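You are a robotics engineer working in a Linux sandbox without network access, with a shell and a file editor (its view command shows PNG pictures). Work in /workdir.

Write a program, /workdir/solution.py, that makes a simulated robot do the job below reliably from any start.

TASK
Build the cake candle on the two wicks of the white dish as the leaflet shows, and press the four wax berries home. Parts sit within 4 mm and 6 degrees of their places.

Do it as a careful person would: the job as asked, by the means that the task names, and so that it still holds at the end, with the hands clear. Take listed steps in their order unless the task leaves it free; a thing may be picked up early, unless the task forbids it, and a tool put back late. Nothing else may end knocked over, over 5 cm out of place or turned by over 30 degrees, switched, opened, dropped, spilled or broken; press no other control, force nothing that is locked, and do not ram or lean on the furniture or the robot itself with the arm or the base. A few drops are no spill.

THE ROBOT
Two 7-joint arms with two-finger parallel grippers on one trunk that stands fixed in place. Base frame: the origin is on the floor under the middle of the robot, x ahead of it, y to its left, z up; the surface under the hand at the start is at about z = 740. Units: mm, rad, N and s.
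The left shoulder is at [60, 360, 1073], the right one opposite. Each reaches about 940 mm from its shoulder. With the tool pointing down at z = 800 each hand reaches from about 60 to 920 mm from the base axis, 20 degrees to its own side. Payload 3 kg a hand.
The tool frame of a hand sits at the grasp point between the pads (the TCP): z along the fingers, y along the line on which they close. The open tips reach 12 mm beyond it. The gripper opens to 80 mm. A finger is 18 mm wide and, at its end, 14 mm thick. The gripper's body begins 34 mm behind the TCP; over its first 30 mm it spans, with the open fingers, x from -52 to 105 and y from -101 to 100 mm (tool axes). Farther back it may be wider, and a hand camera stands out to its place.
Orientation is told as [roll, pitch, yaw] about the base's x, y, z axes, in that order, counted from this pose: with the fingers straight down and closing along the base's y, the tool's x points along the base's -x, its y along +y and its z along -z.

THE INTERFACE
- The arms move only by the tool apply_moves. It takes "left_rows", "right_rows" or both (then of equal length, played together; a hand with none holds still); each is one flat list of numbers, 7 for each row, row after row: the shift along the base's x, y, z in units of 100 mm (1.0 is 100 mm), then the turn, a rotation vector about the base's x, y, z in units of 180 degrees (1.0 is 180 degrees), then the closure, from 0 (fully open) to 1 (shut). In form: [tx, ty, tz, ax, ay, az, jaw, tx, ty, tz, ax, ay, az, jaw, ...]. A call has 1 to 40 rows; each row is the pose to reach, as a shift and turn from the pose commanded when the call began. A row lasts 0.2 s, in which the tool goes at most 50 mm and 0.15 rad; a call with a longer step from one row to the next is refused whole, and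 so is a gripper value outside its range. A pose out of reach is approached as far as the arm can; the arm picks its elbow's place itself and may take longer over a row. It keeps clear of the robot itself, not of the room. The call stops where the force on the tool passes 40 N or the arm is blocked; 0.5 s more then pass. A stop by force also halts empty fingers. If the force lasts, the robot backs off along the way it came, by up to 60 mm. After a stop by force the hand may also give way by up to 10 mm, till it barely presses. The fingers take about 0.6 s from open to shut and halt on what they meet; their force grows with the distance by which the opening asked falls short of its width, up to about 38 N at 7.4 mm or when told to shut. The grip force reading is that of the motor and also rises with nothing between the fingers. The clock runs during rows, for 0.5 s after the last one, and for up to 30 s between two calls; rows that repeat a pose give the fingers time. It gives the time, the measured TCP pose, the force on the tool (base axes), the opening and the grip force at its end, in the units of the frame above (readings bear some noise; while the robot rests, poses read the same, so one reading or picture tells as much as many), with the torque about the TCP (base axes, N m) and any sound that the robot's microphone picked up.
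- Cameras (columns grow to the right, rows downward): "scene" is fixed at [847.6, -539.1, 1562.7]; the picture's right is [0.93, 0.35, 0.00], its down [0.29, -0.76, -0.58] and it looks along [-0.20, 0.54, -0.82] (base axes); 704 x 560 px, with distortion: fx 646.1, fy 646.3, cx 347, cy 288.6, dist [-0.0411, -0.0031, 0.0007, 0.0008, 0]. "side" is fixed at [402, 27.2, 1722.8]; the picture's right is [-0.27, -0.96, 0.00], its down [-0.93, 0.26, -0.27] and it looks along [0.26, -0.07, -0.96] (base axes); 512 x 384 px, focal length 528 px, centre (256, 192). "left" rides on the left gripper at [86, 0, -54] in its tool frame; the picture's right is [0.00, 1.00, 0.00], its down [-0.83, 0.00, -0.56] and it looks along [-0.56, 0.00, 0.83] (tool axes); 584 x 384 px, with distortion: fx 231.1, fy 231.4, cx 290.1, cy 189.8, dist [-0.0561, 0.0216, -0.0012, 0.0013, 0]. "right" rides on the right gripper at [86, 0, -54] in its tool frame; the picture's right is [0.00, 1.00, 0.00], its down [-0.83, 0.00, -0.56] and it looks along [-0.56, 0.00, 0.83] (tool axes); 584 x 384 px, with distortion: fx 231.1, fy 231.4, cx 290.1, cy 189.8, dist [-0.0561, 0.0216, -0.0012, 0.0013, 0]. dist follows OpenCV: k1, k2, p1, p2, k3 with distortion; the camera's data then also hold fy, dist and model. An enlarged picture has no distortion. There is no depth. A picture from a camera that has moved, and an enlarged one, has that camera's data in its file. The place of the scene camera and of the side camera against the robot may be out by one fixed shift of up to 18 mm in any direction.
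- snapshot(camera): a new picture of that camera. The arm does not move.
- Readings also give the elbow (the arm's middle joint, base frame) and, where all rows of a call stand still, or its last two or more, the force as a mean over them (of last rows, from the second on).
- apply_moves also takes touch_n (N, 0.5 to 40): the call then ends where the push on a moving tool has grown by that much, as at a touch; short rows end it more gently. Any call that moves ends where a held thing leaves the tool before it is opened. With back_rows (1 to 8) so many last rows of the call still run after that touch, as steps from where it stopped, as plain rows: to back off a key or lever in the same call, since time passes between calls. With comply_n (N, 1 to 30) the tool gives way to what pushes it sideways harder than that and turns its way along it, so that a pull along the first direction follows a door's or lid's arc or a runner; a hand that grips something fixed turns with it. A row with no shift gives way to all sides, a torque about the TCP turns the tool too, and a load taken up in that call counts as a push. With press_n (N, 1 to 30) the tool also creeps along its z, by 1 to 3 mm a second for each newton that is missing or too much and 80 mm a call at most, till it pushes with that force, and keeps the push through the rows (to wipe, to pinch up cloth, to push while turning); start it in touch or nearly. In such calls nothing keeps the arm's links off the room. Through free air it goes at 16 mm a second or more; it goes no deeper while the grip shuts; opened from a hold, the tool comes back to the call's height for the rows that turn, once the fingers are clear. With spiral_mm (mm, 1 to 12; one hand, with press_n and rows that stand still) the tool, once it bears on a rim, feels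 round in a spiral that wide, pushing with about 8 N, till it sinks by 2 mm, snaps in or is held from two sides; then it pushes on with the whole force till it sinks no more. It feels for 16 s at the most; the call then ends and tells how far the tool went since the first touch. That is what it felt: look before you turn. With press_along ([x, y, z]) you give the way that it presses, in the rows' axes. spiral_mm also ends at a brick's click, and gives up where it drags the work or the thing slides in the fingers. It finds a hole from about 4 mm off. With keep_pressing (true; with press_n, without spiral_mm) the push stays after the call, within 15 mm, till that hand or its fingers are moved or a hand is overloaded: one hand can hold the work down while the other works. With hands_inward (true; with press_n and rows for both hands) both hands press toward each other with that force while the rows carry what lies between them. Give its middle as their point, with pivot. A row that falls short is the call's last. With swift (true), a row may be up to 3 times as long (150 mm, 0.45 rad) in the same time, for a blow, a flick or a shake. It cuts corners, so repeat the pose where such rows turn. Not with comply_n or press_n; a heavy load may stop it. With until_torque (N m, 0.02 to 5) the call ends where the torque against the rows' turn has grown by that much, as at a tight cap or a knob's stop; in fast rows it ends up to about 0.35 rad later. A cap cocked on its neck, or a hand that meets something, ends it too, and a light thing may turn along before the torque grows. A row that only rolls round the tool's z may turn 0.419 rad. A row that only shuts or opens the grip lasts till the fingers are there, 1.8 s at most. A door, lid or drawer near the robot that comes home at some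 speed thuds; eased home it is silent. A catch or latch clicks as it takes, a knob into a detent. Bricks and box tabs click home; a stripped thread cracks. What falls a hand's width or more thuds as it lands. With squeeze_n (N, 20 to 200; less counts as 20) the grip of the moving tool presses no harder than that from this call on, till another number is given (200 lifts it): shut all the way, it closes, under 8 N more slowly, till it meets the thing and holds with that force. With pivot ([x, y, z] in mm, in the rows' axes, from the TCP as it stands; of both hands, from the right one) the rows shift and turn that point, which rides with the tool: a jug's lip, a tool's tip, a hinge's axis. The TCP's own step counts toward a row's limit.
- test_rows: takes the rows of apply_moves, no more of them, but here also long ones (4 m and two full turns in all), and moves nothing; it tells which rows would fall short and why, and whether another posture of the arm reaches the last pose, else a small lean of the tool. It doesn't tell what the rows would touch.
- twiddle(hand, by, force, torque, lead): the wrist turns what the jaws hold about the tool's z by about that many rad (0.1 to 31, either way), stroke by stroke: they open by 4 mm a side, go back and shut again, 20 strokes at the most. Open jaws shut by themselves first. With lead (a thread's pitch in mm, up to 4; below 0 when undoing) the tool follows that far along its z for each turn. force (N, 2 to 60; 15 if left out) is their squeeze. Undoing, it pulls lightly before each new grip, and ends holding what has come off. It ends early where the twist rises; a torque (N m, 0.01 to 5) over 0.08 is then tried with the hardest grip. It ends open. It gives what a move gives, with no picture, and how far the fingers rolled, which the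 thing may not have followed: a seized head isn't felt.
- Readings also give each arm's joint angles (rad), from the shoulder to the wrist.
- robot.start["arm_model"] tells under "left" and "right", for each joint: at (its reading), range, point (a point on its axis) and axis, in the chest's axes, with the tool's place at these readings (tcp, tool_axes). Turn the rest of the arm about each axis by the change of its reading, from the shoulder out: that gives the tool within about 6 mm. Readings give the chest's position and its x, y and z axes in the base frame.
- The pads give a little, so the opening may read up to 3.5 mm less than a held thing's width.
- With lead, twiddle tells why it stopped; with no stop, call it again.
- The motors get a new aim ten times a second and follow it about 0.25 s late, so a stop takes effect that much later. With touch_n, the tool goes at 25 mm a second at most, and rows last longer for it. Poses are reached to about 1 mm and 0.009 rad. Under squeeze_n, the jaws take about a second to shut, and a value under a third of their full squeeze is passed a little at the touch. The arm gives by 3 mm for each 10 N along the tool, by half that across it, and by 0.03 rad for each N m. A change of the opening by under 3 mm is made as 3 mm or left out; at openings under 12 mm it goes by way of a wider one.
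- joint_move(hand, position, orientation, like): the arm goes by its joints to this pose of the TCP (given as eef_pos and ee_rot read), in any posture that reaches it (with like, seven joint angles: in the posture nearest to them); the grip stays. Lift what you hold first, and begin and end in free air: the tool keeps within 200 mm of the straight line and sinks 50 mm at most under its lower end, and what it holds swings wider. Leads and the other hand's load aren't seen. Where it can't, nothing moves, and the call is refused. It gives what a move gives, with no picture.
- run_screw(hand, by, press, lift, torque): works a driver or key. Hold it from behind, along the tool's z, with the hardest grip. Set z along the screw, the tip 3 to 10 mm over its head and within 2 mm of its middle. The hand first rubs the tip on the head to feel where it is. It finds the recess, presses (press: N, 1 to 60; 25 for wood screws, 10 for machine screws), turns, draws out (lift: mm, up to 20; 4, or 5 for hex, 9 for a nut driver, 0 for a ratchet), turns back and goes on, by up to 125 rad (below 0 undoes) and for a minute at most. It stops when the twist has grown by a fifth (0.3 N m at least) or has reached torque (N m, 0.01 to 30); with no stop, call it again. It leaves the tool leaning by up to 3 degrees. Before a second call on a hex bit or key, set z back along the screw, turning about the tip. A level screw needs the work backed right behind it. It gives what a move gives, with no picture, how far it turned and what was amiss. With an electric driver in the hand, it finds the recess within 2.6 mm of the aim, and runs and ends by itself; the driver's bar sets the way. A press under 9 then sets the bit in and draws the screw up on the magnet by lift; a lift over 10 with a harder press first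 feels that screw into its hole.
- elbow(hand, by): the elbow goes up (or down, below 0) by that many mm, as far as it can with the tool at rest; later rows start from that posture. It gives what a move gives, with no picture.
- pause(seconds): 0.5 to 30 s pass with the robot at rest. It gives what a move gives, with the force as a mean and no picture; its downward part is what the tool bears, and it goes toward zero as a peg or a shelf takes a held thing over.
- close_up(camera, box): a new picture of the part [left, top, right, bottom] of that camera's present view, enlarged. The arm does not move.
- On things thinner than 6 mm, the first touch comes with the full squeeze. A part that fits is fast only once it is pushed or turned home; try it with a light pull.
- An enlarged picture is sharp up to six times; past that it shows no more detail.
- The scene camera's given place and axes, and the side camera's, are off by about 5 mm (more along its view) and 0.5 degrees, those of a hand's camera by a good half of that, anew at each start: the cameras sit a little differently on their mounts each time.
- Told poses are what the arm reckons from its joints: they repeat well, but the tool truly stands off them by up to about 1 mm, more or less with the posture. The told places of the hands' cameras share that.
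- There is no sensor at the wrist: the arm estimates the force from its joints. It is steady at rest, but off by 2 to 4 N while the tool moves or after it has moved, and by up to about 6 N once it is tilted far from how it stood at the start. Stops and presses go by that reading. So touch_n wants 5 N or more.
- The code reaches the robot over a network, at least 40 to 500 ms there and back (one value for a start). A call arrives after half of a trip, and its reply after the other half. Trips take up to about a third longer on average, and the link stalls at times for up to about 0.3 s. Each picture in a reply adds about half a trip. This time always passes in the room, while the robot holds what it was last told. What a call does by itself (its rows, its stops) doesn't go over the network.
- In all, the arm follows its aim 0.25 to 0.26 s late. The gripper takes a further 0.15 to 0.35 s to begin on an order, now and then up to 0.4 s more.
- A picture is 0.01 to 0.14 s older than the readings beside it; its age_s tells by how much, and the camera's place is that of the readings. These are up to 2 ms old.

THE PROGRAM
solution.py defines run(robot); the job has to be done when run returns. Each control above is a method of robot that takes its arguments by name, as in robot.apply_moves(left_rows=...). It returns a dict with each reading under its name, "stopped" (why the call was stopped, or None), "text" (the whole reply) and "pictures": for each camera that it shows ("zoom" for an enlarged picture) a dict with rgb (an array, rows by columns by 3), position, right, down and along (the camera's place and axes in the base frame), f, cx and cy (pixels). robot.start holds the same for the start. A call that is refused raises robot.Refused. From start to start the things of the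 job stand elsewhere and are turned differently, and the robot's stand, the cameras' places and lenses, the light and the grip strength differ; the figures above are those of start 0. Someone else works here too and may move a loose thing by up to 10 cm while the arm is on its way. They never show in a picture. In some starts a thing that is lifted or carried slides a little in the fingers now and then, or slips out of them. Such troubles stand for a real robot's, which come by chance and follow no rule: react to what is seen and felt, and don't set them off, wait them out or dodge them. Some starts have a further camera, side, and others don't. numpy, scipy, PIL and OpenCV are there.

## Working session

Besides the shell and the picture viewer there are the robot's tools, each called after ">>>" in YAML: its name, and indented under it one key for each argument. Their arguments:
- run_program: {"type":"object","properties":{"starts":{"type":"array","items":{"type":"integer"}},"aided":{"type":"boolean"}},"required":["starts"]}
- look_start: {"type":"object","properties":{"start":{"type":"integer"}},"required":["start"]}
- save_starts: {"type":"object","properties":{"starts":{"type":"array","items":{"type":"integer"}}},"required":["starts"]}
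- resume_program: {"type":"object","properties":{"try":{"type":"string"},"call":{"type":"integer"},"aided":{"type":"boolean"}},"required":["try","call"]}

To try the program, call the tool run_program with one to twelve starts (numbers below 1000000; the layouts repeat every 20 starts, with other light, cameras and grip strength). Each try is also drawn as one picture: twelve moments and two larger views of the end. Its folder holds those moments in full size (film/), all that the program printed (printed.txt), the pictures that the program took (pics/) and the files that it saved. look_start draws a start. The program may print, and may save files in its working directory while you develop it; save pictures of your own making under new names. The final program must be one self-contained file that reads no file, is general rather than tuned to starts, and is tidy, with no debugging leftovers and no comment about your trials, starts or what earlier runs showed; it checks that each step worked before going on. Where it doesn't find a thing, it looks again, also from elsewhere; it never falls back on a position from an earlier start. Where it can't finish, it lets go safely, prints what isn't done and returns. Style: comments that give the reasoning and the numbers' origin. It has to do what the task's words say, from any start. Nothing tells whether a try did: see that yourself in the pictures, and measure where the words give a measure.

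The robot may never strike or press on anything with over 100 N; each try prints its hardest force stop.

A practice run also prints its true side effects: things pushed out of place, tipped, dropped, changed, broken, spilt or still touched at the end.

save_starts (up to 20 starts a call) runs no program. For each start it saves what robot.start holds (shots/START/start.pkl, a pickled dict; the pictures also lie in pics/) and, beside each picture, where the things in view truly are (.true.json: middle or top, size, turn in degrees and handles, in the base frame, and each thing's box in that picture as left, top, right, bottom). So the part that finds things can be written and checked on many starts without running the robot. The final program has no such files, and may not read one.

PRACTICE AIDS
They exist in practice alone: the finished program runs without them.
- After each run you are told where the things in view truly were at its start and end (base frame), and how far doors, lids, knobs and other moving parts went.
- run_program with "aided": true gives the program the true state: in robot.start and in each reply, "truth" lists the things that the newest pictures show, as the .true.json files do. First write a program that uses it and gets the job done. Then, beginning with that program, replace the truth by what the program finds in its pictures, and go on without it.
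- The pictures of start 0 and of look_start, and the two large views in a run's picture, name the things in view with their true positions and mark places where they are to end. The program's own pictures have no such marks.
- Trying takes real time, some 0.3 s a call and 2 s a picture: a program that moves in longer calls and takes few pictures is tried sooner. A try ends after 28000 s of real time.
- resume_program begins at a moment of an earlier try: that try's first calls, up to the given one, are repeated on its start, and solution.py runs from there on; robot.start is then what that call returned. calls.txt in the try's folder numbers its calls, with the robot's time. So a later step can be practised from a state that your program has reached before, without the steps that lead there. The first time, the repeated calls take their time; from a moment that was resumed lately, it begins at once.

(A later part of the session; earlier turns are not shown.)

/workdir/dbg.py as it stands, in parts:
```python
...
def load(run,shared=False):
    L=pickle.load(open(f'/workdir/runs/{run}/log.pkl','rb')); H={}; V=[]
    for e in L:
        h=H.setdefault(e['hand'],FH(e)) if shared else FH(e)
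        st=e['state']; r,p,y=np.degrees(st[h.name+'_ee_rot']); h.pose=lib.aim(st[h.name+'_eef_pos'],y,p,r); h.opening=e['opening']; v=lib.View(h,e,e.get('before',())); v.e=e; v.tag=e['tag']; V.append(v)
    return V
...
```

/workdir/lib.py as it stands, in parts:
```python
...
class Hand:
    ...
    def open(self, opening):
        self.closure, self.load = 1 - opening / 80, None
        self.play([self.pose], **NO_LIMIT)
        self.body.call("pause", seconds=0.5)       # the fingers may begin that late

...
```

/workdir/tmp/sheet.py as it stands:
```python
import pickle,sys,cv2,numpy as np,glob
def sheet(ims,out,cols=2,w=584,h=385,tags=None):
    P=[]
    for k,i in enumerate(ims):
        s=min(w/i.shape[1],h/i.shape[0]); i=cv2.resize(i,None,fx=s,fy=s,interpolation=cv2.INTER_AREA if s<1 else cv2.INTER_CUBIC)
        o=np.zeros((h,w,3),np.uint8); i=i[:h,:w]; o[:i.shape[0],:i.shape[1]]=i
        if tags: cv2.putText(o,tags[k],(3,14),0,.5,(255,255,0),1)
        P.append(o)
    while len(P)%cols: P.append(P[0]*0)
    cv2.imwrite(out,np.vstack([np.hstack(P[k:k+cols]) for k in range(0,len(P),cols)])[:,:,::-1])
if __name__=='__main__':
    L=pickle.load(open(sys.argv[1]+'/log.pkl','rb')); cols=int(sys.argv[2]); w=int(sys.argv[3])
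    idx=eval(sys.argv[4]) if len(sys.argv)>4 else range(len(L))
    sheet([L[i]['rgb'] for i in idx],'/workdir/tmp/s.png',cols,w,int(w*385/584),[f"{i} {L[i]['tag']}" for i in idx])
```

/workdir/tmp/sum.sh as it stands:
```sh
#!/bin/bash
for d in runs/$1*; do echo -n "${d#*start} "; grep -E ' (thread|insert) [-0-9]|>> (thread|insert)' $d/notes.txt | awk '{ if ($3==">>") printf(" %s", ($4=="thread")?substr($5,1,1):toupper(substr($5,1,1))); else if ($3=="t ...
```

>>> run_program:
  starts: [94,109,95,96,98,99,100,105,106,113]

```text
start 94: the program ran to its end; ended at 987 s after 707 calls; force stops 0; side effects: none; picture: runs/047_start94/film.png
truly, at the start (base frame, mm): wicked cake dish middle [635.0, 35.0, 787.0], turned -90.0 degrees; brown wax sponge middle [693.0, 226.0, 747.0], turned 153.0 degrees; wax cream layer middle [762.0, -189.0, 745.0], turned -136.0 degrees; pink wax sponge middle [566.0, -127.0, 747.0], turned 101.0 degrees; wax cream layer middle [537.0, 162.0, 745.0], turned -1.0 degrees; yellow wax sponge middle [530.0, 253.0, 747.0], turned -15.0 degrees; green wax icing middle [498.0, 18.0, 746.0], turned 162.0 degrees; wax strawberry middle [548.0, 94.0, 750.0], turned -143.0 degrees; wax blackberry middle [742.0, -89.0, 749.0], turned -29.0 degrees; wax blackberry middle [833.0, -99.0, 749.0], turned -127.0 degrees; wax strawberry middle [790.0, 44.0, 750.0], turned 7.0 degrees; red tape gun middle [604.0, 375.0, 769.0], turned 0.0 degrees; berry block middle [740.0, 35.0, 748.0], turned -90.0 degrees; cake candle leaflet middle [926.0, 120.0, 873.0], turned -93.0 degrees; unwicked tin middle [620.0, -358.0, 753.0], turned -90.0 degrees; brown carton right wall middle [570.0, 555.0, 744.0], turned to 2.0 degrees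 (shut 90.0, open 0.0)
truly, at the end (base frame, mm): wicked cake dish middle [636.0, 35.0, 787.0], turned -90.0 degrees; brown wax sponge middle [637.0, 35.0, 756.0], turned 90.0 degrees; wax cream layer middle [636.0, 34.0, 792.0], turned -90.0 degrees; pink wax sponge middle [637.0, 35.0, 780.0], turned 90.0 degrees; wax cream layer middle [637.0, 35.0, 768.0], turned 90.0 degrees; yellow wax sponge middle [636.0, 36.0, 804.0], turned -90.0 degrees; green wax icing middle [636.0, 35.0, 816.0], turned -90.0 degrees; wax strawberry middle [636.0, -13.0, 829.0], turned -137.0 degrees; wax blackberry middle [636.0, 22.0, 827.0], turned -91.0 degrees; wax blackberry middle [636.0, 48.0, 827.0], turned 16.0 degrees; wax strawberry middle [636.0, 83.0, 829.0], turned -120.0 degrees; red tape gun middle [604.0, 375.0, 769.0], turned 0.0 degrees; unwicked tin middle [620.0, -450.0, 753.0], turned -90.0 degrees; brown carton right bottom flap middle [490.0, 555.0, 744.0], turned to -0.0 degrees (shut 90.0, open 0.0); unwicked tin middle [620.0, -358.0, 753.0], turned -90.0 degrees; brown carton back bottom flap middle [486.0, 585.0, 750.0], turned to 0.0 degrees (shut 90.0, open 0.0)
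truly, parts that move: brown carton right wall turns from 90 (shut) to 0 (open) degrees: 2 at the start, 2 to 2 on the way, 2 at the end; brown carton right bottom flap turns from 90 (shut) to 0 (open) degrees: -0 at the start, -0 to -0 on the way, -0 at the end; brown carton back bottom flap turns from 90 (shut) to 0 (open) degrees: 0 at the start, 0 to 0 on the way, 0 at the end; brown carton back wall turns from 90 (shut) to 0 (open) degrees: 178 at the start, 178 to 178 on the way, 178 at the end
Starting afresh: there is no room to take the blackberry.
The cake candle is built and its berries are home.

start 109: the program ran to its end; ended at 1259 s after 748 calls; force stops 1, the hardest at 40 N; side effects: none; picture: runs/047_start109/film.png
truly, at the start (base frame, mm): wicked cake dish middle [528.0, -181.0, 787.0], turned -89.0 degrees; brown wax sponge middle [669.0, 235.0, 747.0], turned 25.0 degrees; wax cream layer middle [508.0, 44.0, 745.0], turned -104.0 degrees; pink wax sponge middle [408.0, -193.0, 747.0], turned 85.0 degrees; wax cream layer middle [502.0, 188.0, 745.0], turned 7.0 degrees; yellow wax sponge middle [506.0, 266.0, 747.0], turned 0.0 degrees; green wax icing middle [638.0, -43.0, 746.0], turned 80.0 degrees; wax strawberry middle [704.0, -159.0, 750.0], turned -1.0 degrees; wax blackberry middle [810.0, 145.0, 749.0], turned -90.0 degrees; wax blackberry middle [802.0, -27.0, 749.0], turned -82.0 degrees; wax strawberry middle [739.0, -82.0, 750.0], turned -91.0 degrees; red tape gun middle [603.0, 376.0, 769.0], turned 0.0 degrees; berry block middle [740.0, 35.0, 748.0], turned -90.0 degrees; unwicked tin middle [620.0, -358.0, 753.0], turned -90.0 degrees; unwicked tin middle [620.0, -450.0, 753.0], turned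 -90.0 degrees; unwicked tin middle [712.0, -358.0, 753.0], turned -90.0 degrees
truly, at the end (base frame, mm): wicked cake dish middle [528.0, -181.0, 787.0], turned -89.0 degrees; brown wax sponge middle [528.0, -180.0, 756.0], turned -88.0 degrees; wax cream layer middle [528.0, -181.0, 768.0], turned -88.0 degrees; pink wax sponge middle [529.0, -180.0, 780.0], turned 91.0 degrees; wax cream layer middle [529.0, -181.0, 792.0], turned -89.0 degrees; yellow wax sponge middle [528.0, -180.0, 804.0], turned 92.0 degrees; green wax icing middle [528.0, -182.0, 816.0], turned 92.0 degrees; wax strawberry middle [530.0, -230.0, 829.0], turned -133.0 degrees; wax blackberry middle [528.0, -169.0, 827.0], turned 74.0 degrees; wax blackberry middle [529.0, -195.0, 827.0], turned -73.0 degrees; wax strawberry middle [527.0, -134.0, 829.0], turned 63.0 degrees; red tape gun middle [603.0, 376.0, 769.0], turned 0.0 degrees; unwicked tin middle [620.0, -450.0, 753.0], turned -90.0 degrees; brown carton right bottom flap middle [490.0, 555.0, 744.0], turned to -0.0 degrees (shut 90.0, open 0.0); unwicked tin middle [620.0, -358.0, 753.0], turned -90.0 degrees; brown carton back bottom flap middle [486.0, 585.0, 750.0], turned to 0.0 degrees (shut 90.0, open 0.0)
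truly, parts that move: brown carton right bottom flap turns from 90 (shut) to 0 (open) degrees: -0 at the start, -0 to -0 on the way, -0 at the end; brown carton back bottom flap turns from 90 (shut) to 0 (open) degrees: 0 at the start, 0 to 0 on the way, 0 at the end; brown carton right wall turns from 90 (shut) to 0 (open) degrees: 2 at the start, 2 to 2 on the way, 2 at the end; brown carton right top flap turns from 90 (shut) to 0 (open) degrees: -0 at the start, -0 to -0 on the way, -0 at the end; brown carton back wall turns from 90 (shut) to 0 (open) degrees: 178 at the start, 178 to 178 on the way, 178 at the end
Starting afresh: the brown is not where it was.
Starting afresh: the fingers shut to 0 mm on the blackberry.
The cake candle is built and its berries are home.

start 95: the program ran to its end; ended at 939 s after 690 calls; force stops 0; side effects: none; picture: runs/047_start95/film.png
truly, at the start (base frame, mm): wicked cake dish middle [560.0, -33.0, 787.0], turned 121.0 degrees; brown wax sponge middle [608.0, 121.0, 747.0], turned 2.0 degrees; wax cream layer middle [464.0, -174.0, 745.0], turned 1.0 degrees; pink wax sponge middle [462.0, -261.0, 747.0], turned 0.0 degrees; wax cream layer middle [411.0, 0.0, 745.0], turned -74.0 degrees; yellow wax sponge middle [450.0, 130.0, 747.0], turned 16.0 degrees; green wax icing middle [593.0, -234.0, 746.0], turned -83.0 degrees; wax strawberry middle [422.0, -117.0, 750.0], turned -50.0 degrees; wax blackberry middle [696.0, -254.0, 749.0], turned -14.0 degrees; wax blackberry middle [675.0, -195.0, 749.0], turned 72.0 degrees; wax strawberry middle [720.0, 146.0, 750.0], turned 40.0 degrees; unwicked tin middle [570.0, -458.0, 753.0], turned -90.0 degrees; red tape gun middle [553.0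, 276.0, 769.0], turned 0.0 degrees; unwicked tin middle [662.0, -458.0, 753.0], turned -90.0 degrees; unwicked tin middle [570.0, -550.0, 753.0], turned -90.0 degrees; unwicked tin middle [662.0, -550.0, 753.0], turned -90.0 degrees
truly, at the end (base frame, mm): wicked cake dish middle [560.0, -33.0, 787.0], turned 121.0 degrees; brown wax sponge middle [560.0, -32.0, 756.0], turned -58.0 degrees; wax cream layer middle [560.0, -33.0, 792.0], turned -58.0 degrees; pink wax sponge middle [559.0, -33.0, 780.0], turned -58.0 degrees; wax cream layer middle [560.0, -34.0, 768.0], turned -59.0 degrees; yellow wax sponge middle [561.0, -34.0, 804.0], turned 122.0 degrees; green wax icing middle [560.0, -33.0, 816.0], turned -58.0 degrees; wax strawberry middle [585.0, -74.0, 829.0], turned 76.0 degrees; wax blackberry middle [553.0, -22.0, 827.0], turned -58.0 degrees; wax blackberry middle [567.0, -44.0, 827.0], turned -43.0 degrees; wax strawberry middle [535.0, 8.0, 829.0], turned 47.0 degrees; brown carton back wall middle [520.0, 485.0, 750.0], turned to 178.0 degrees (shut 90.0, open 0.0); brown carton back bottom flap middle [436.0, 485.0, 750.0], turned to 0.0 degrees (shut 90.0, open 0.0); unwicked tin middle [570.0, -458.0, 753.0], turned -90.0 degrees; red tape gun middle [553.0, 276.0, 769.0], turned 0.0 degrees; brown carton back top flap middle [604.0, 485.0, 750.0], turned to 0.0 degrees (shut 90.0, open 0.0)
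truly, parts that move: brown carton back wall turns from 90 (shut) to 0 (open) degrees: 178 at the start, 178 to 178 on the way, 178 at the end; brown carton back bottom flap turns from 90 (shut) to 0 (open) degrees: 0 at the start, 0 to 0 on the way, 0 at the end; brown carton right wall turns from 90 (shut) to 0 (open) degrees: 2 at the start, 2 to 2 on the way, 2 at the end; brown carton right bottom flap turns from 90 (shut) to 0 (open) degrees: -0 at the start, -0 to -0 on the way, -0 at the end; brown carton back top flap turns from 90 (shut) to 0 (open) degrees: 0 at the start, 0 to 0 on the way, 0 at the end; brown carton right top flap turns from 90 (shut) to 0 (open) degrees: -0 at the start, -0 to -0 on the way, -0 at the end
Starting afresh: the brown is not where it was.
The cake candle is built and its berries are home.

start 96: the program ran to its end; ended at 1096 s after 818 calls; force stops 0; side effects: none; picture: runs/047_start96/film.png
truly, at the start (base frame, mm): wicked cake dish middle [459.0, 60.0, 787.0], turned 175.0 degrees; brown wax sponge middle [611.0, 216.0, 747.0], turned -168.0 degrees; wax cream layer middle [502.0, -65.0, 745.0], turned -16.0 degrees; pink wax sponge middle [434.0, -171.0, 747.0], turned 177.0 degrees; wax cream layer middle [431.0, 157.0, 745.0], turned -4.0 degrees; yellow wax sponge middle [440.0, 261.0, 747.0], turned 4.0 degrees; green wax icing middle [638.0, -155.0, 746.0], turned 172.0 degrees; wax strawberry middle [584.0, 91.0, 750.0], turned 47.0 degrees; wax blackberry middle [766.0, -39.0, 749.0], turned -86.0 degrees; wax blackberry middle [534.0, -99.0, 759.0], turned 102.0 degrees; wax strawberry middle [627.0, -72.0, 750.0], turned 84.0 degrees; unwicked tin middle [570.0, -358.0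, 753.0], turned -90.0 degrees; unwicked tin middle [662.0, -358.0, 753.0], turned -90.0 degrees; unwicked tin middle [570.0, -450.0, 753.0], turned -90.0 degrees; red tape gun middle [553.0, 376.0, 769.0], turned 0.0 degrees; unwicked tin middle [662.0, -450.0, 753.0], turned -90.0 degrees
truly, at the end (base frame, mm): wicked cake dish middle [459.0, 61.0, 787.0], turned 176.0 degrees; brown wax sponge middle [458.0, 61.0, 756.0], turned 176.0 degrees; wax cream layer middle [459.0, 62.0, 792.0], turned -5.0 degrees; pink wax sponge middle [458.0, 62.0, 780.0], turned 175.0 degrees; wax cream layer middle [458.0, 62.0, 768.0], turned -5.0 degrees; yellow wax sponge middle [460.0, 61.0, 804.0], turned 175.0 degrees; green wax icing middle [459.0, 61.0, 816.0], turned 176.0 degrees; wax strawberry middle [507.0, 58.0, 829.0], turned -48.0 degrees; wax blackberry middle [446.0, 62.0, 827.0], turned 12.0 degrees; wax blackberry middle [472.0, 60.0, 827.0], turned -19.0 degrees; wax strawberry middle [411.0, 65.0, 829.0], turned -31.0 degrees; red tape gun middle [553.0, 376.0, 769.0], turned 0.0 degrees; unwicked tin middle [570.0, -450.0, 753.0], turned -90.0 degrees; unwicked tin middle [570.0, -358.0, 753.0], turned -90.0 degrees; brown carton back wall middle [520.0, 585.0, 750.0], turned to 178.0 degrees (shut 90.0, open 0.0); brown carton back bottom flap middle [436.0, 585.0, 750.0], turned to 0.0 degrees (shut 90.0, open 0.0)
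truly, parts that move: brown carton right wall turns from 90 (shut) to 0 (open) degrees: 2 at the start, 2 to 2 on the way, 2 at the end; brown carton right bottom flap turns from 90 (shut) to 0 (open) degrees: -0 at the start, -0 to -0 on the way, -0 at the end; brown carton right top flap turns from 90 (shut) to 0 (open) degrees: -0 at the start, -0 to -0 on the way, -0 at the end; brown carton back wall turns from 90 (shut) to 0 (open) degrees: 178 at the start, 178 to 178 on the way, 178 at the end; brown carton back bottom flap turns from 90 (shut) to 0 (open) degrees: 0 at the start, 0 to 0 on the way, 0 at the end; brown carton back top flap turns from 90 (shut) to 0 (open) degrees: 0 at the start, 0 to 0 on the way, 0 at the end
Starting afresh: the cake is not where it was.
The cake candle is built and its berries are home.

start 98: the program ran to its end; ended at 461 s after 266 calls; force stops 2, the hardest at 40 N; side effects: order carton leaflet was pushed out of place; picture: runs/047_start98/film.png
truly, at the start (base frame, mm): wicked cake dish middle [589.0, 57.0, 787.0], turned -92.0 degrees; brown wax sponge middle [693.0, 204.0, 747.0], turned 80.0 degrees; wax cream layer middle [466.0, -96.0, 745.0], turned -7.0 degrees; pink wax sponge middle [461.0, -207.0, 747.0], turned -104.0 degrees; wax cream layer middle [498.0, 203.0, 745.0], turned -5.0 degrees; yellow wax sponge middle [423.0, 82.0, 747.0], turned 106.0 degrees; green wax icing middle [694.0, -161.0, 746.0], turned -57.0 degrees; wax strawberry middle [394.0, -80.0, 750.0], turned -176.0 degrees; wax blackberry middle [583.0, -78.0, 749.0], turned 159.0 degrees; wax blackberry middle [492.0, 115.0, 749.0], turned 106.0 degrees; wax strawberry middle [768.0, -22.0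, 750.0], turned 20.0 degrees; red tape gun middle [554.0, 375.0, 769.0], turned 0.0 degrees; unwicked tin middle [570.0, -358.0, 753.0], turned -90.0 degrees; unwicked tin middle [662.0, -358.0, 753.0], turned -90.0 degrees; wick bar middle [767.0, -338.0, 745.0], turned 0.0 degrees; unwicked tin middle [570.0, -450.0, 753.0], turned -90.0 degrees
truly, at the end (base frame, mm): wicked cake dish middle [589.0, 57.0, 787.0], turned -92.0 degrees; brown wax sponge middle [589.0, 58.0, 756.0], turned 88.0 degrees; wax cream layer middle [527.0, -10.0, 773.0], turned 52.0 degrees; pink wax sponge middle [589.0, 58.0, 780.0], turned -92.0 degrees; wax cream layer middle [589.0, 57.0, 768.0], turned 88.0 degrees; yellow wax sponge middle [423.0, 82.0, 747.0], turned 106.0 degrees; green wax icing middle [694.0, -161.0, 746.0], turned -57.0 degrees; wax strawberry middle [599.0, -152.0, 750.0], turned -46.0 degrees; wax blackberry middle [583.0, -78.0, 749.0], turned 159.0 degrees; wax blackberry middle [492.0, 115.0, 749.0], turned 106.0 degrees; wax strawberry middle [768.0, -22.0, 750.0], turned 20.0 degrees; red tape gun middle [554.0, 375.0, 769.0], turned 0.0 degrees; unwicked tin middle [570.0, -450.0, 753.0], turned -90.0 degrees; unwicked tin middle [570.0, -358.0, 753.0], turned -90.0 degrees; brown carton right wall middle [520.0, 555.0, 744.0], turned to 2.0 degrees (shut 90.0, open 0.0); brown carton right bottom flap middle [440.0, 555.0, 744.0], turned to -0.0 degrees (shut 90.0, open 0.0)
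truly, parts that move: brown carton right wall turns from 90 (shut) to 0 (open) degrees: 2 at the start, 2 to 2 on the way, 2 at the end; brown carton right bottom flap turns from 90 (shut) to 0 (open) degrees: -0 at the start, -0 to -0 on the way, -0 at the end; brown carton right top flap turns from 90 (shut) to 0 (open) degrees: -0 at the start, -0 to -0 on the way, -0 at the end; brown carton back wall turns from 90 (shut) to 0 (open) degrees: 178 at the start, 178 to 178 on the way, 178 at the end; brown carton back top flap turns from 90 (shut) to 0 (open) degrees: 0 at the start, 0 to 0 on the way, 0 at the end
Starting afresh: the left hand fell short by 70 mm and 0.57 rad (stopped in row 9 (left hand): the held thing left the tool; the commanded pose is now the measured one).
Starting afresh: the left hand fell short by 85 mm and 0.07 rad (stopped in row 14 (left hand): the force on the tool passed its limit at 40 N (the readings are from after the stop); the commanded pose is now the measured one).
Starting afresh: the left hand fell short by 51 mm and 0.02 rad (stopped in row 14 (left hand): the force on the tool passed its limit at 40 N (the readings are from after the stop); the commanded pose is now the measured one).
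Starting afresh: no cream shows.
Starting afresh: no cream shows.
Not done: the cream layer, the yellow layer, the green layer, a blackberry, a blackberry, a strawberry, a strawberry.

start 99: the program ran to its end; ended at 901 s after 597 calls; force stops 0; side effects: none; picture: runs/047_start99/film.png
truly, at the start (base frame, mm): wicked cake dish middle [646.0, 7.0, 787.0], turned -100.0 degrees; brown wax sponge middle [674.0, 182.0, 747.0], turned -40.0 degrees; wax cream layer middle [499.0, -163.0, 745.0], turned 1.0 degrees; pink wax sponge middle [558.0, -236.0, 747.0], turned -175.0 degrees; wax cream layer middle [497.0, -6.0, 745.0], turned -134.0 degrees; yellow wax sponge middle [530.0, 171.0, 747.0], turned 19.0 degrees; green wax icing middle [692.0, -193.0, 746.0], turned -113.0 degrees; wax strawberry middle [793.0, 108.0, 750.0], turned 90.0 degrees; wax blackberry middle [458.0, 86.0, 749.0], turned 72.0 degrees; wax blackberry middle [473.0, -99.0, 749.0], turned -99.0 degrees; wax strawberry middle [411.0, 149.0, 750.0], turned 158.0 degrees; red tape gun middle [604.0, 325.0, 769.0], turned 0.0 degrees; berry block middle [740.0, -15.0, 748.0], turned -90.0 degrees; unwicked tin middle [620.0, -408.0, 753.0], turned -90.0 degrees; brown carton right top flap middle [650.0, 505.0, 744.0], turned to -0.0 degrees (shut 90.0, open 0.0); brown carton right wall middle [570.0, 505.0, 744.0], turned to 2.0 degrees (shut 90.0, open 0.0)
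truly, at the end (base frame, mm): wicked cake dish middle [647.0, 8.0, 787.0], turned -99.0 degrees; brown wax sponge middle [647.0, 8.0, 756.0], turned -99.0 degrees; wax cream layer middle [647.0, 8.0, 792.0], turned -99.0 degrees; pink wax sponge middle [646.0, 9.0, 780.0], turned -100.0 degrees; wax cream layer middle [646.0, 8.0, 768.0], turned -100.0 degrees; yellow wax sponge middle [646.0, 8.0, 804.0], turned 80.0 degrees; green wax icing middle [647.0, 8.0, 816.0], turned -98.0 degrees; wax strawberry middle [640.0, -40.0, 829.0], turned 37.0 degrees; wax blackberry middle [649.0, 21.0, 827.0], turned 95.0 degrees; wax blackberry middle [645.0, -5.0, 827.0], turned -98.0 degrees; wax strawberry middle [654.0, 56.0, 829.0], turned -125.0 degrees; brown carton right bottom flap middle [490.0, 505.0, 744.0], turned to -0.0 degrees (shut 90.0, open 0.0); brown carton back bottom flap middle [486.0, 535.0, 750.0], turned to 0.0 degrees (shut 90.0, open 0.0); brown carton right wall middle [570.0, 505.0, 744.0], turned to 2.0 degrees (shut 90.0, open 0.0); unwicked tin middle [620.0, -408.0, 753.0], turned -90.0 degrees; red tape gun middle [604.0, 325.0, 769.0], turned 0.0 degrees
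truly, parts that move: brown carton right top flap turns from 90 (shut) to 0 (open) degrees: -0 at the start, -0 to -0 on the way, -0 at the end; brown carton right wall turns from 90 (shut) to 0 (open) degrees: 2 at the start, 2 to 2 on the way, 2 at the end; brown carton right bottom flap turns from 90 (shut) to 0 (open) degrees: -0 at the start, -0 to -0 on the way, -0 at the end; brown carton back bottom flap turns from 90 (shut) to 0 (open) degrees: 0 at the start, 0 to 0 on the way, 0 at the end; brown carton back wall turns from 90 (shut) to 0 (open) degrees: 178 at the start, 178 to 178 on the way, 178 at the end
The cake candle is built and its berries are home.

start 100: the program ran to its end; ended at 1019 s after 712 calls; force stops 0; side effects: none; picture: runs/047_start100/film.png
truly, at the start (base frame, mm): wicked cake dish middle [635.0, -15.0, 787.0], turned -90.0 degrees; brown wax sponge middle [675.0, 143.0, 747.0], turned -164.0 degrees; wax cream layer middle [677.0, -152.0, 745.0], turned -174.0 degrees; pink wax sponge middle [466.0, -215.0, 747.0], turned -151.0 degrees; wax cream layer middle [454.0, -44.0, 745.0], turned -114.0 degrees; yellow wax sponge middle [527.0, 162.0, 747.0], turned 119.0 degrees; green wax icing middle [681.0, -266.0, 746.0], turned 72.0 degrees; wax strawberry middle [831.0, 9.0, 750.0], turned 8.0 degrees; wax blackberry middle [775.0, 61.0, 749.0], turned -116.0 degrees; wax blackberry middle [770.0, -211.0, 749.0], turned 177.0 degrees; wax strawberry middle [838.0, -196.0, 750.0], turned -179.0 degrees; red tape gun middle [603.0, 326.0, 769.0], turned 0.0 degrees; unwicked tin middle [620.0, -408.0, 753.0], turned -90.0 degrees; unwicked tin middle [620.0, -500.0, 753.0], turned -90.0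 degrees; unwicked tin middle [712.0, -408.0, 753.0], turned -90.0 degrees; berry block middle [740.0, -15.0, 748.0], turned -90.0 degrees
truly, at the end (base frame, mm): wicked cake dish middle [635.0, -14.0, 787.0], turned -90.0 degrees; brown wax sponge middle [636.0, -14.0, 756.0], turned 90.0 degrees; wax cream layer middle [634.0, -13.0, 768.0], turned -90.0 degrees; pink wax sponge middle [635.0, -14.0, 780.0], turned 90.0 degrees; wax cream layer middle [635.0, -14.0, 792.0], turned -90.0 degrees; yellow wax sponge middle [636.0, -15.0, 804.0], turned 90.0 degrees; green wax icing middle [635.0, -13.0, 816.0], turned 89.0 degrees; wax strawberry middle [635.0, -61.0, 829.0], turned 46.0 degrees; wax blackberry middle [635.0, -26.0, 827.0], turned -75.0 degrees; wax blackberry middle [635.0, 0.0, 827.0], turned -94.0 degrees; wax strawberry middle [636.0, 35.0, 829.0], turned -123.0 degrees; brown carton right bottom flap middle [490.0, 505.0, 744.0], turned to -0.0 degrees (shut 90.0, open 0.0); brown carton back bottom flap middle [486.0, 535.0, 750.0], turned to 0.0 degrees (shut 90.0, open 0.0); brown carton right wall middle [570.0, 505.0, 744.0], turned to 2.0 degrees (shut 90.0, open 0.0); red tape gun middle [603.0, 326.0, 769.0], turned 0.0 degrees; unwicked tin middle [620.0, -408.0, 753.0], turned -90.0 degrees
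truly, parts that move: brown carton right bottom flap turns from 90 (shut) to 0 (open) degrees: -0 at the start, -0 to -0 on the way, -0 at the end; brown carton back bottom flap turns from 90 (shut) to 0 (open) degrees: 0 at the start, 0 to 0 on the way, 0 at the end; brown carton right wall turns from 90 (shut) to 0 (open) degrees: 2 at the start, 2 to 2 on the way, 2 at the end; brown carton right top flap turns from 90 (shut) to 0 (open) degrees: -0 at the start, -0 to -0 on the way, -0 at the end; brown carton back wall turns from 90 (shut) to 0 (open) degrees: 178 at the start, 178 to 178 on the way, 178 at the end
Starting afresh: the brown is not where it was.
The cake candle is built and its berries are home.

start 105: the program ran to its end; ended at 1085 s after 729 calls; force stops 0; side effects: none; picture: runs/047_start105/film.png
truly, at the start (base frame, mm): wicked cake dish middle [638.0, -58.0, 787.0], turned -94.0 degrees; brown wax sponge middle [661.0, 209.0, 747.0], turned 2.0 degrees; wax cream layer middle [510.0, -139.0, 745.0], turned 0.0 degrees; pink wax sponge middle [527.0, -216.0, 747.0], turned -5.0 degrees; wax cream layer middle [506.0, 184.0, 745.0], turned -162.0 degrees; yellow wax sponge middle [468.0, -39.0, 747.0], turned 142.0 degrees; green wax icing middle [782.0, -181.0, 746.0], turned 147.0 degrees; wax strawberry middle [444.0, 82.0, 750.0], turned -33.0 degrees; wax blackberry middle [821.0, 61.0, 749.0], turned 45.0 degrees; wax blackberry middle [711.0, 131.0, 749.0], turned 136.0 degrees; wax strawberry middle [621.0, 130.0, 750.0], turned 0.0 degrees; unwicked tin middle [620.0, -408.0, 753.0], turned -90.0 degrees; red tape gun middle [603.0, 326.0, 769.0], turned 0.0 degrees; unwicked tin middle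 [712.0, -408.0, 753.0], turned -90.0 degrees; berry block middle [740.0, -15.0, 748.0], turned -90.0 degrees; unwicked tin middle [620.0, -500.0, 753.0], turned -90.0 degrees
truly, at the end (base frame, mm): wicked cake dish middle [639.0, -57.0, 787.0], turned -94.0 degrees; brown wax sponge middle [639.0, -58.0, 756.0], turned -94.0 degrees; wax cream layer middle [639.0, -58.0, 768.0], turned -94.0 degrees; pink wax sponge middle [638.0, -58.0, 780.0], turned -94.0 degrees; wax cream layer middle [639.0, -58.0, 792.0], turned -94.0 degrees; yellow wax sponge middle [638.0, -57.0, 804.0], turned -94.0 degrees; green wax icing middle [639.0, -57.0, 816.0], turned 86.0 degrees; wax strawberry middle [642.0, -9.0, 829.0], turned 42.0 degrees; wax blackberry middle [639.0, -44.0, 827.0], turned 70.0 degrees; wax blackberry middle [638.0, -69.0, 827.0], turned 78.0 degrees; wax strawberry middle [636.0, -104.0, 829.0], turned 72.0 degrees; brown carton right bottom flap middle [490.0, 505.0, 744.0], turned to -0.0 degrees (shut 90.0, open 0.0); brown carton back bottom flap middle [486.0, 535.0, 750.0], turned to 0.0 degrees (shut 90.0, open 0.0); brown carton right wall middle [570.0, 505.0, 744.0], turned to 2.0 degrees (shut 90.0, open 0.0); red tape gun middle [603.0, 326.0, 769.0], turned 0.0 degrees; unwicked tin middle [620.0, -408.0, 753.0], turned -90.0 degrees
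truly, parts that move: brown carton right bottom flap turns from 90 (shut) to 0 (open) degrees: -0 at the start, -0 to -0 on the way, -0 at the end; brown carton back bottom flap turns from 90 (shut) to 0 (open) degrees: 0 at the start, 0 to 0 on the way, 0 at the end; brown carton right wall turns from 90 (shut) to 0 (open) degrees: 2 at the start, 2 to 2 on the way, 2 at the end; brown carton back wall turns from 90 (shut) to 0 (open) degrees: 178 at the start, 178 to 178 on the way, 178 at the end; brown carton right top flap turns from 90 (shut) to 0 (open) degrees: -0 at the start, -0 to -0 on the way, -0 at the end; brown carton back top flap turns from 90 (shut) to 0 (open) degrees: 0 at the start, 0 to 0 on the way, 0 at the end
Starting afresh: the right hand fell short by 49 mm and 0.00 rad (stopped in row 3 (right hand): the held thing left the tool; the commanded pose is now the measured one).
The cake candle is built and its berries are home.

start 106: the program ran to its end; ended at 905 s after 667 calls; force stops 0; side effects: none; picture: runs/047_start106/film.png
truly, at the start (base frame, mm): wicked cake dish middle [610.0, 115.0, 787.0], turned -90.0 degrees; brown wax sponge middle [642.0, 257.0, 747.0], turned -2.0 degrees; wax cream layer middle [430.0, -45.0, 745.0], turned 102.0 degrees; pink wax sponge middle [456.0, -165.0, 747.0], turned -165.0 degrees; wax cream layer middle [469.0, 126.0, 745.0], turned -1.0 degrees; yellow wax sponge middle [478.0, 249.0, 747.0], turned -17.0 degrees; green wax icing middle [625.0, -186.0, 746.0], turned -86.0 degrees; wax strawberry middle [762.0, -50.0, 750.0], turned 58.0 degrees; wax blackberry middle [426.0, 64.0, 749.0], turned 128.0 degrees; wax blackberry middle [763.0, -138.0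, 749.0], turned 104.0 degrees; wax strawberry middle [542.0, -25.0, 750.0], turned -64.0 degrees; red tape gun middle [553.0, 376.0, 769.0], turned 0.0 degrees; berry block middle [690.0, 35.0, 748.0], turned -90.0 degrees; unwicked tin middle [570.0, -358.0, 753.0], turned -90.0 degrees; unwicked tin middle [662.0, -358.0, 753.0], turned -90.0 degrees; cake candle leaflet middle [897.0, 105.0, 873.0], turned -91.0 degrees
truly, at the end (base frame, mm): wicked cake dish middle [610.0, 115.0, 787.0], turned -90.0 degrees; brown wax sponge middle [611.0, 116.0, 756.0], turned -90.0 degrees; wax cream layer middle [611.0, 115.0, 792.0], turned 90.0 degrees; pink wax sponge middle [611.0, 115.0, 780.0], turned 90.0 degrees; wax cream layer middle [611.0, 115.0, 768.0], turned 90.0 degrees; yellow wax sponge middle [611.0, 116.0, 804.0], turned -90.0 degrees; green wax icing middle [610.0, 116.0, 816.0], turned -89.0 degrees; wax strawberry middle [609.0, 164.0, 829.0], turned 75.0 degrees; wax blackberry middle [611.0, 103.0, 827.0], turned 92.0 degrees; wax blackberry middle [610.0, 129.0, 827.0], turned -90.0 degrees; wax strawberry middle [611.0, 68.0, 829.0], turned 62.0 degrees; red tape gun middle [553.0, 376.0, 769.0], turned 0.0 degrees; unwicked tin middle [570.0, -450.0, 753.0], turned -90.0 degrees; unwicked tin middle [570.0, -358.0, 753.0], turned -90.0 degrees; brown carton right wall middle [520.0, 555.0, 744.0], turned to 2.0 degrees (shut 90.0, open 0.0); brown carton right bottom flap middle [440.0, 555.0, 744.0], turned to -0.0 degrees (shut 90.0, open 0.0)
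truly, parts that move: brown carton right bottom flap turns from 90 (shut) to 0 (open) degrees: -0 at the start, -0 to -0 on the way, -0 at the end; brown carton right wall turns from 90 (shut) to 0 (open) degrees: 2 at the start, 2 to 2 on the way, 2 at the end; brown carton right top flap turns from 90 (shut) to 0 (open) degrees: -0 at the start, -0 to -0 on the way, -0 at the end; brown carton back wall turns from 90 (shut) to 0 (open) degrees: 178 at the start, 178 to 178 on the way, 178 at the end
The cake candle is built and its berries are home.

start 113: the program ran to its end; ended at 954 s after 682 calls; force stops 0; side effects: none; picture: runs/047_start113/film.png
truly, at the start (base frame, mm): wicked cake dish middle [595.0, 47.0, 787.0], turned -90.0 degrees; brown wax sponge middle [679.0, 202.0, 747.0], turned -8.0 degrees; wax cream layer middle [438.0, -96.0, 745.0], turned 0.0 degrees; pink wax sponge middle [559.0, -213.0, 747.0], turned -47.0 degrees; wax cream layer middle [428.0, 61.0, 745.0], turned 29.0 degrees; yellow wax sponge middle [502.0, 221.0, 747.0], turned -92.0 degrees; green wax icing middle [693.0, -128.0, 746.0], turned 49.0 degrees; wax strawberry middle [552.0, -95.0, 750.0], turned -88.0 degrees; wax blackberry middle [388.0, -28.0, 749.0], turned -73.0 degrees; wax blackberry middle [493.0, -27.0, 749.0], turned 76.0 degrees; wax strawberry middle [727.0, 277.0, 750.0], turned 29.0 degrees; red tape gun middle [553.0, 376.0, 769.0], turned 0.0 degrees; brown carton right top flap middle [600.0, 555.0, 744.0], turned to -0.0 degrees (shut 90.0, open 0.0); brown carton right wall middle [520.0, 555.0, 744.0], turned to 2.0 degrees (shut 90.0, open 0.0); brown carton back top flap middle [604.0, 585.0, 750.0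], turned to 0.0 degrees (shut 90.0, open 0.0); brown carton back wall middle [520.0, 585.0, 750.0], turned to 178.0 degrees (shut 90.0, open 0.0)
truly, at the end (base frame, mm): wicked cake dish middle [595.0, 47.0, 787.0], turned -90.0 degrees; brown wax sponge middle [594.0, 47.0, 756.0], turned 91.0 degrees; wax cream layer middle [595.0, 46.0, 792.0], turned -89.0 degrees; pink wax sponge middle [594.0, 47.0, 780.0], turned 90.0 degrees; wax cream layer middle [594.0, 46.0, 768.0], turned 90.0 degrees; yellow wax sponge middle [595.0, 47.0, 804.0], turned -90.0 degrees; green wax icing middle [595.0, 48.0, 816.0], turned 91.0 degrees; wax strawberry middle [595.0, 0.0, 829.0], turned 46.0 degrees; wax blackberry middle [594.0, 61.0, 827.0], turned -89.0 degrees; wax blackberry middle [595.0, 35.0, 827.0], turned 8.0 degrees; wax strawberry middle [594.0, 96.0, 829.0], turned 76.0 degrees; red tape gun middle [553.0, 376.0, 769.0], turned 0.0 degrees; unwicked tin middle [570.0, -450.0, 753.0], turned -90.0 degrees; unwicked tin middle [570.0, -358.0, 753.0], turned -90.0 degrees; brown carton right wall middle [520.0, 555.0, 744.0], turned to 2.0 degrees (shut 90.0, open 0.0); brown carton back wall middle [520.0, 585.0, 750.0], turned to 178.0 degrees (shut 90.0, open 0.0)
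truly, parts that move: brown carton right top flap turns from 90 (shut) to 0 (open) degrees: -0 at the start, -0 to -0 on the way, -0 at the end; brown carton right wall turns from 90 (shut) to 0 (open) degrees: 2 at the start, 2 to 2 on the way, 2 at the end; brown carton back top flap turns from 90 (shut) to 0 (open) degrees: 0 at the start, 0 to 0 on the way, 0 at the end; brown carton back wall turns from 90 (shut) to 0 (open) degrees: 178 at the start, 178 to 178 on the way, 178 at the end; brown carton right bottom flap turns from 90 (shut) to 0 (open) degrees: -0 at the start, -0 to -0 on the way, -0 at the end; brown carton back bottom flap turns from 90 (shut) to 0 (open) degrees: 0 at the start, 0 to 0 on the way, 0 at the end
Starting afresh: the left hand fell short by 0 mm and 0.01 rad (stopped in row 3 (left hand): the held thing left the tool; the commanded pose is now the measured one).
Starting afresh: the blackberry is not where it was.
The cake candle is built and its berries are home.
```

```bash
cd /workdir && tmp/sum.sh 047 190
```

```text
100  lo ro lo lo ro ro Ro Ro Lo Ro
12 c31 TROUBLE the brown is not where it was
105  r rxxo lo lo ro lo ro Lo Lo Lo Lo
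14 c55 STOP stopped in row 3 (right hand): the held thing left the tool; the commanded pose is now the measured one [480.5 419.9 1049.7] [635.1 198.6 871.3]
14 c55 TROUBLE the right hand fell short by 49 mm and 0.00 rad (stopped in row 3 (right hand): the held thing left the tool; the commanded pose is now the measured one)
106  lo ro lo lo lxo ro Lo Ro Lo Lo
109  lo lo lo ro ro ro Ro Lo Ro Lo
12 c32 TROUBLE the brown is not where it was
35 c180 STOP stopped in row 11 (left hand): the force on the tool passed its limit at 40 N (the readings are from after the stop); the commanded pose is now the measured one [505.5 267.0 766
60 c373 TROUBLE the fingers shut to 0 mm on the blackberry
113  lo ro l lo lo ro ro Lo Ro Lo Lo
18 c96 STOP stopped in row 3 (left hand): the held thing left the tool; the commanded pose is now the measured one [558.9 -211.6 879.9] [480.1 -419.4 1050.6]
18 c96 TROUBLE the left hand fell short by 0 mm and 0.01 rad (stopped in row 3 (left hand): the held thing left the tool; the commanded pose is now the measured one)
43 c248 TROUBLE the blackberry is not where it was
94  lo ro lo ro lxo lo Ro Lo Ro Ro
46 c314 TROUBLE there is no room to take the blackberry
95  lo ro lo lo ro ro Ro Ro Lo Lo
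14 c42 TROUBLE the brown is not where it was
96  lxo rxxxo lo ro rxxxxxo ro Lo Ro Lo Ro
92 c673 TROUBLE the cake is not where it was
98  lo ro lo l
23 c147 STOP stopped in row 9 (left hand): the held thing left the tool; the commanded pose is now the measured one [546.6 3.80 880.3] [480.2 -420.1 1049.9]
23 c147 TROUBLE the left hand fell short by 70 mm and 0.57 rad (stopped in row 9 (left hand): the held thing left the tool; the commanded pose is now the measured one)
33 c180 STOP stopped in row 14 (left hand): the force on the tool passed its limit at 40 N (the readings are from after the stop); the commanded pose is now the measured one [803.5 472.7 888
33 c180 TROUBLE the left hand fell short by 85 mm and 0.07 rad (stopped in row 14 (left hand): the force on the tool passed its limit at 40 N (the readings are from after the stop); the comm
43 c211 STOP stopped in row 14 (left hand): the force on the tool passed its limit at 40 N (the readings are from after the stop); the commanded pose is now the measured one [900.9 444.1 858
43 c211 TROUBLE the left hand fell short by 51 mm and 0.02 rad (stopped in row 14 (left hand): the force on the tool passed its limit at 40 N (the readings are from after the stop); the comm
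53 c239 TROUBLE no cream shows
63 c264 TROUBLE no cream shows
99  lo ro ro lo ro ro Ro Lo Lo Ro
```

```bash
cd /workdir && grep -v -E 'CANNOT' runs/047_start109/notes.txt | awk -F' ' '{c=substr($2,2)+0} c>=160 && c<=192' | cut -c1-250; grep -v CANNOT runs/047_start98/notes.txt | awk '{c=substr($2,2)+0} c>=140 && c<=182' | cut -c1-150; python tmp/sheet.py runs/047_start98 3 600 "[24,25,26,29,30,31]"
```

```text
32 c160 shut 49.4 32.7
32 c161 >> thread right
33 c165 hole [-0.29 -0.11 0.00] 22.2
33 c165 held [1.20 0.07 0.36] [-0.08 0.07 -1.22] 0.97
33 c165 dish [528.2 -181.3 740.0] [0.93 0.00] 0.98
33 c168 thread 0 0.61 [2.40 -0.20 2.30] [0 0] 3.14
34 c172 face cream 0.97
34 c172 >> add_layer
35 c179 measure yellow [505.8 265.7 740.1] [1.31 0.00] 0.00 1.00
35 c180 STOP stopped in row 11 (left hand): the force on the tool passed its limit at 40 N (the readings are from after the stop); the commanded pose is now the measured one [505.5 267.0 766.4] [480.0 -419.4 1050.3]
35 c181 slid [505.5 235.7 740.1] [1.35 0.00]
36 c191 measure yellow [506.6 235.8 740.1] [1.11 0.00] 0.00 1.00
36 c191 grasp right 0.14 False [506.6 235.8 754.6] [0.00 0.00 0.00] [11.2 2.62]
23 c143 shut 49.4 25.1
23 c144 >> thread left
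23 c147 STOP stopped in row 9 (left hand): the held thing left the tool; the commanded pose is now the measured one [546.6 3.80 880.3] [480.2 -420.1 1
23 c147 TROUBLE the left hand fell short by 70 mm and 0.57 rad (stopped in row 9 (left hand): the held thing left the tool; the commanded pose is now 
33 c176 leaflet 828.0 -0.02 18.0
33 c176 slab dish 0.99 [588.0 57.0]
33 c176 face cream 0.03
33 c176 slab cream 0.84 [810.0 474.0]
33 c176 slab yellow 1.43 [423.0 81.0]
33 c176 slab green 1.45 [693.0 -162.0]
33 c176 >> add_layer
33 c180 STOP stopped in row 14 (left hand): the force on the tool passed its limit at 40 N (the readings are from after the stop); the commanded pose 
33 c180 TROUBLE the left hand fell short by 85 mm and 0.07 rad (stopped in row 14 (left hand): the force on the tool passed its limit at 40 N (the rea
```

View /workdir/tmp/s.png

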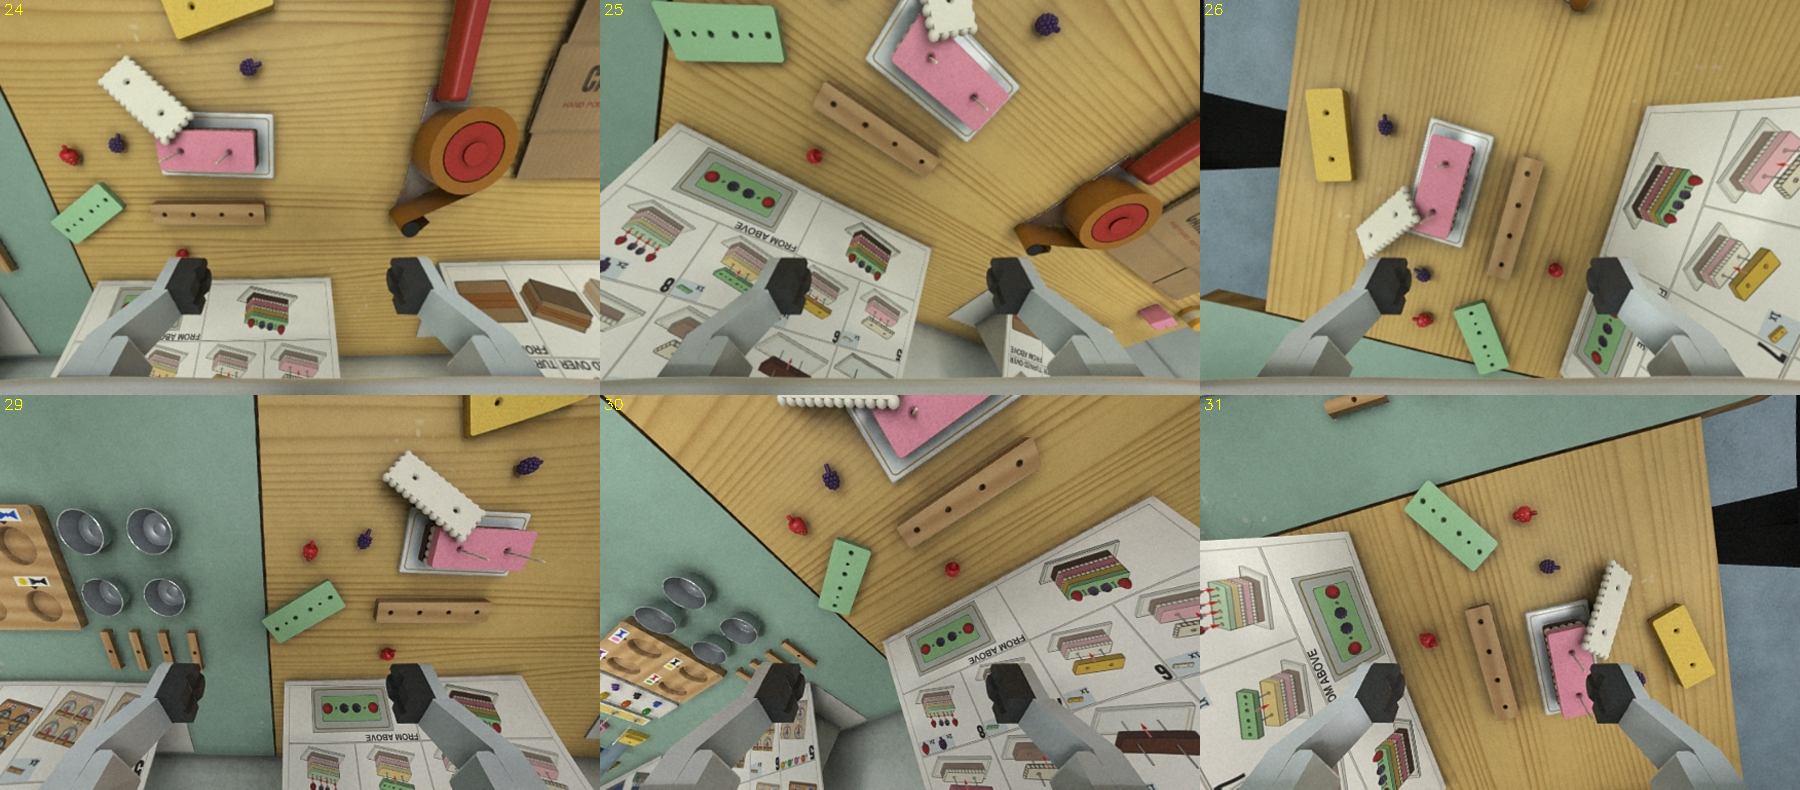

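```bash
cd /workdir && python - <<'E'
import json,glob
for s in range(20):
    T={}
    for f in glob.glob(f'shots/{s}/pics/*.true.json')+glob.glob(f'shots/{s+20}/pics/*.true.json'):
        d=json.load(open(f)); d=d if isinstance(d,list) else d['things']
        for t in d:
            if 'leaflet' in t['name']: T[t['name'].split()[0]]=(t.get('centre'),t.get('yaw'),t.get('size'))
    print(s,{k:(v[0][:2],v[1]) for k,v in sorted(T.items())})
print(T)
E
grep -h ' leaflet' runs/047*/notes.txt | awk '$1==11' | uniq
```

```text
0 {}
1 {}
2 {}
3 {'cake': ([900.0, 86.0], -89.0)}
4 {}
5 {}
6 {}
7 {}
8 {'cake': ([866.0, 44.0], -92.0)}
9 {}
10 {}
11 {'cake': ([887.0, -40.0], -91.0)}
12 {}
13 {}
14 {}
15 {'cake': ([880.0, -19.0], -85.0)}
16 {'cake': ([901.0, 67.0], -89.0)}
17 {}
18 {}
19 {}
{}
11 c26 leaflet 876.0 0.04 69.0
11 c26 leaflet 873.0 0.03 66.0
11 c26 leaflet 876.0 0.00 -3.00
11 c26 leaflet 801.0 0.02 108.0
11 c26 leaflet 801.0 0.02 111.0
11 c26 leaflet 852.0 0.05 30.0
11 c26 leaflet 855.0 0.05 27.0
11 c26 leaflet 822.0 0.06 39.0
11 c26 leaflet 822.0 0.06 42.0
11 c27 leaflet 822.0 0.07 129.0
11 c27 leaflet 825.0 0.05 123.0
11 c26 leaflet 783.0 -0.09 -30.0
11 c26 leaflet 780.0 -0.10 -30.0
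11 c26 leaflet 807.0 -0.02 66.0
11 c26 leaflet 807.0 -0.01 66.0
11 c26 leaflet 828.0 -0.02 18.0
11 c26 leaflet 852.0 -0.02 -39.0
```

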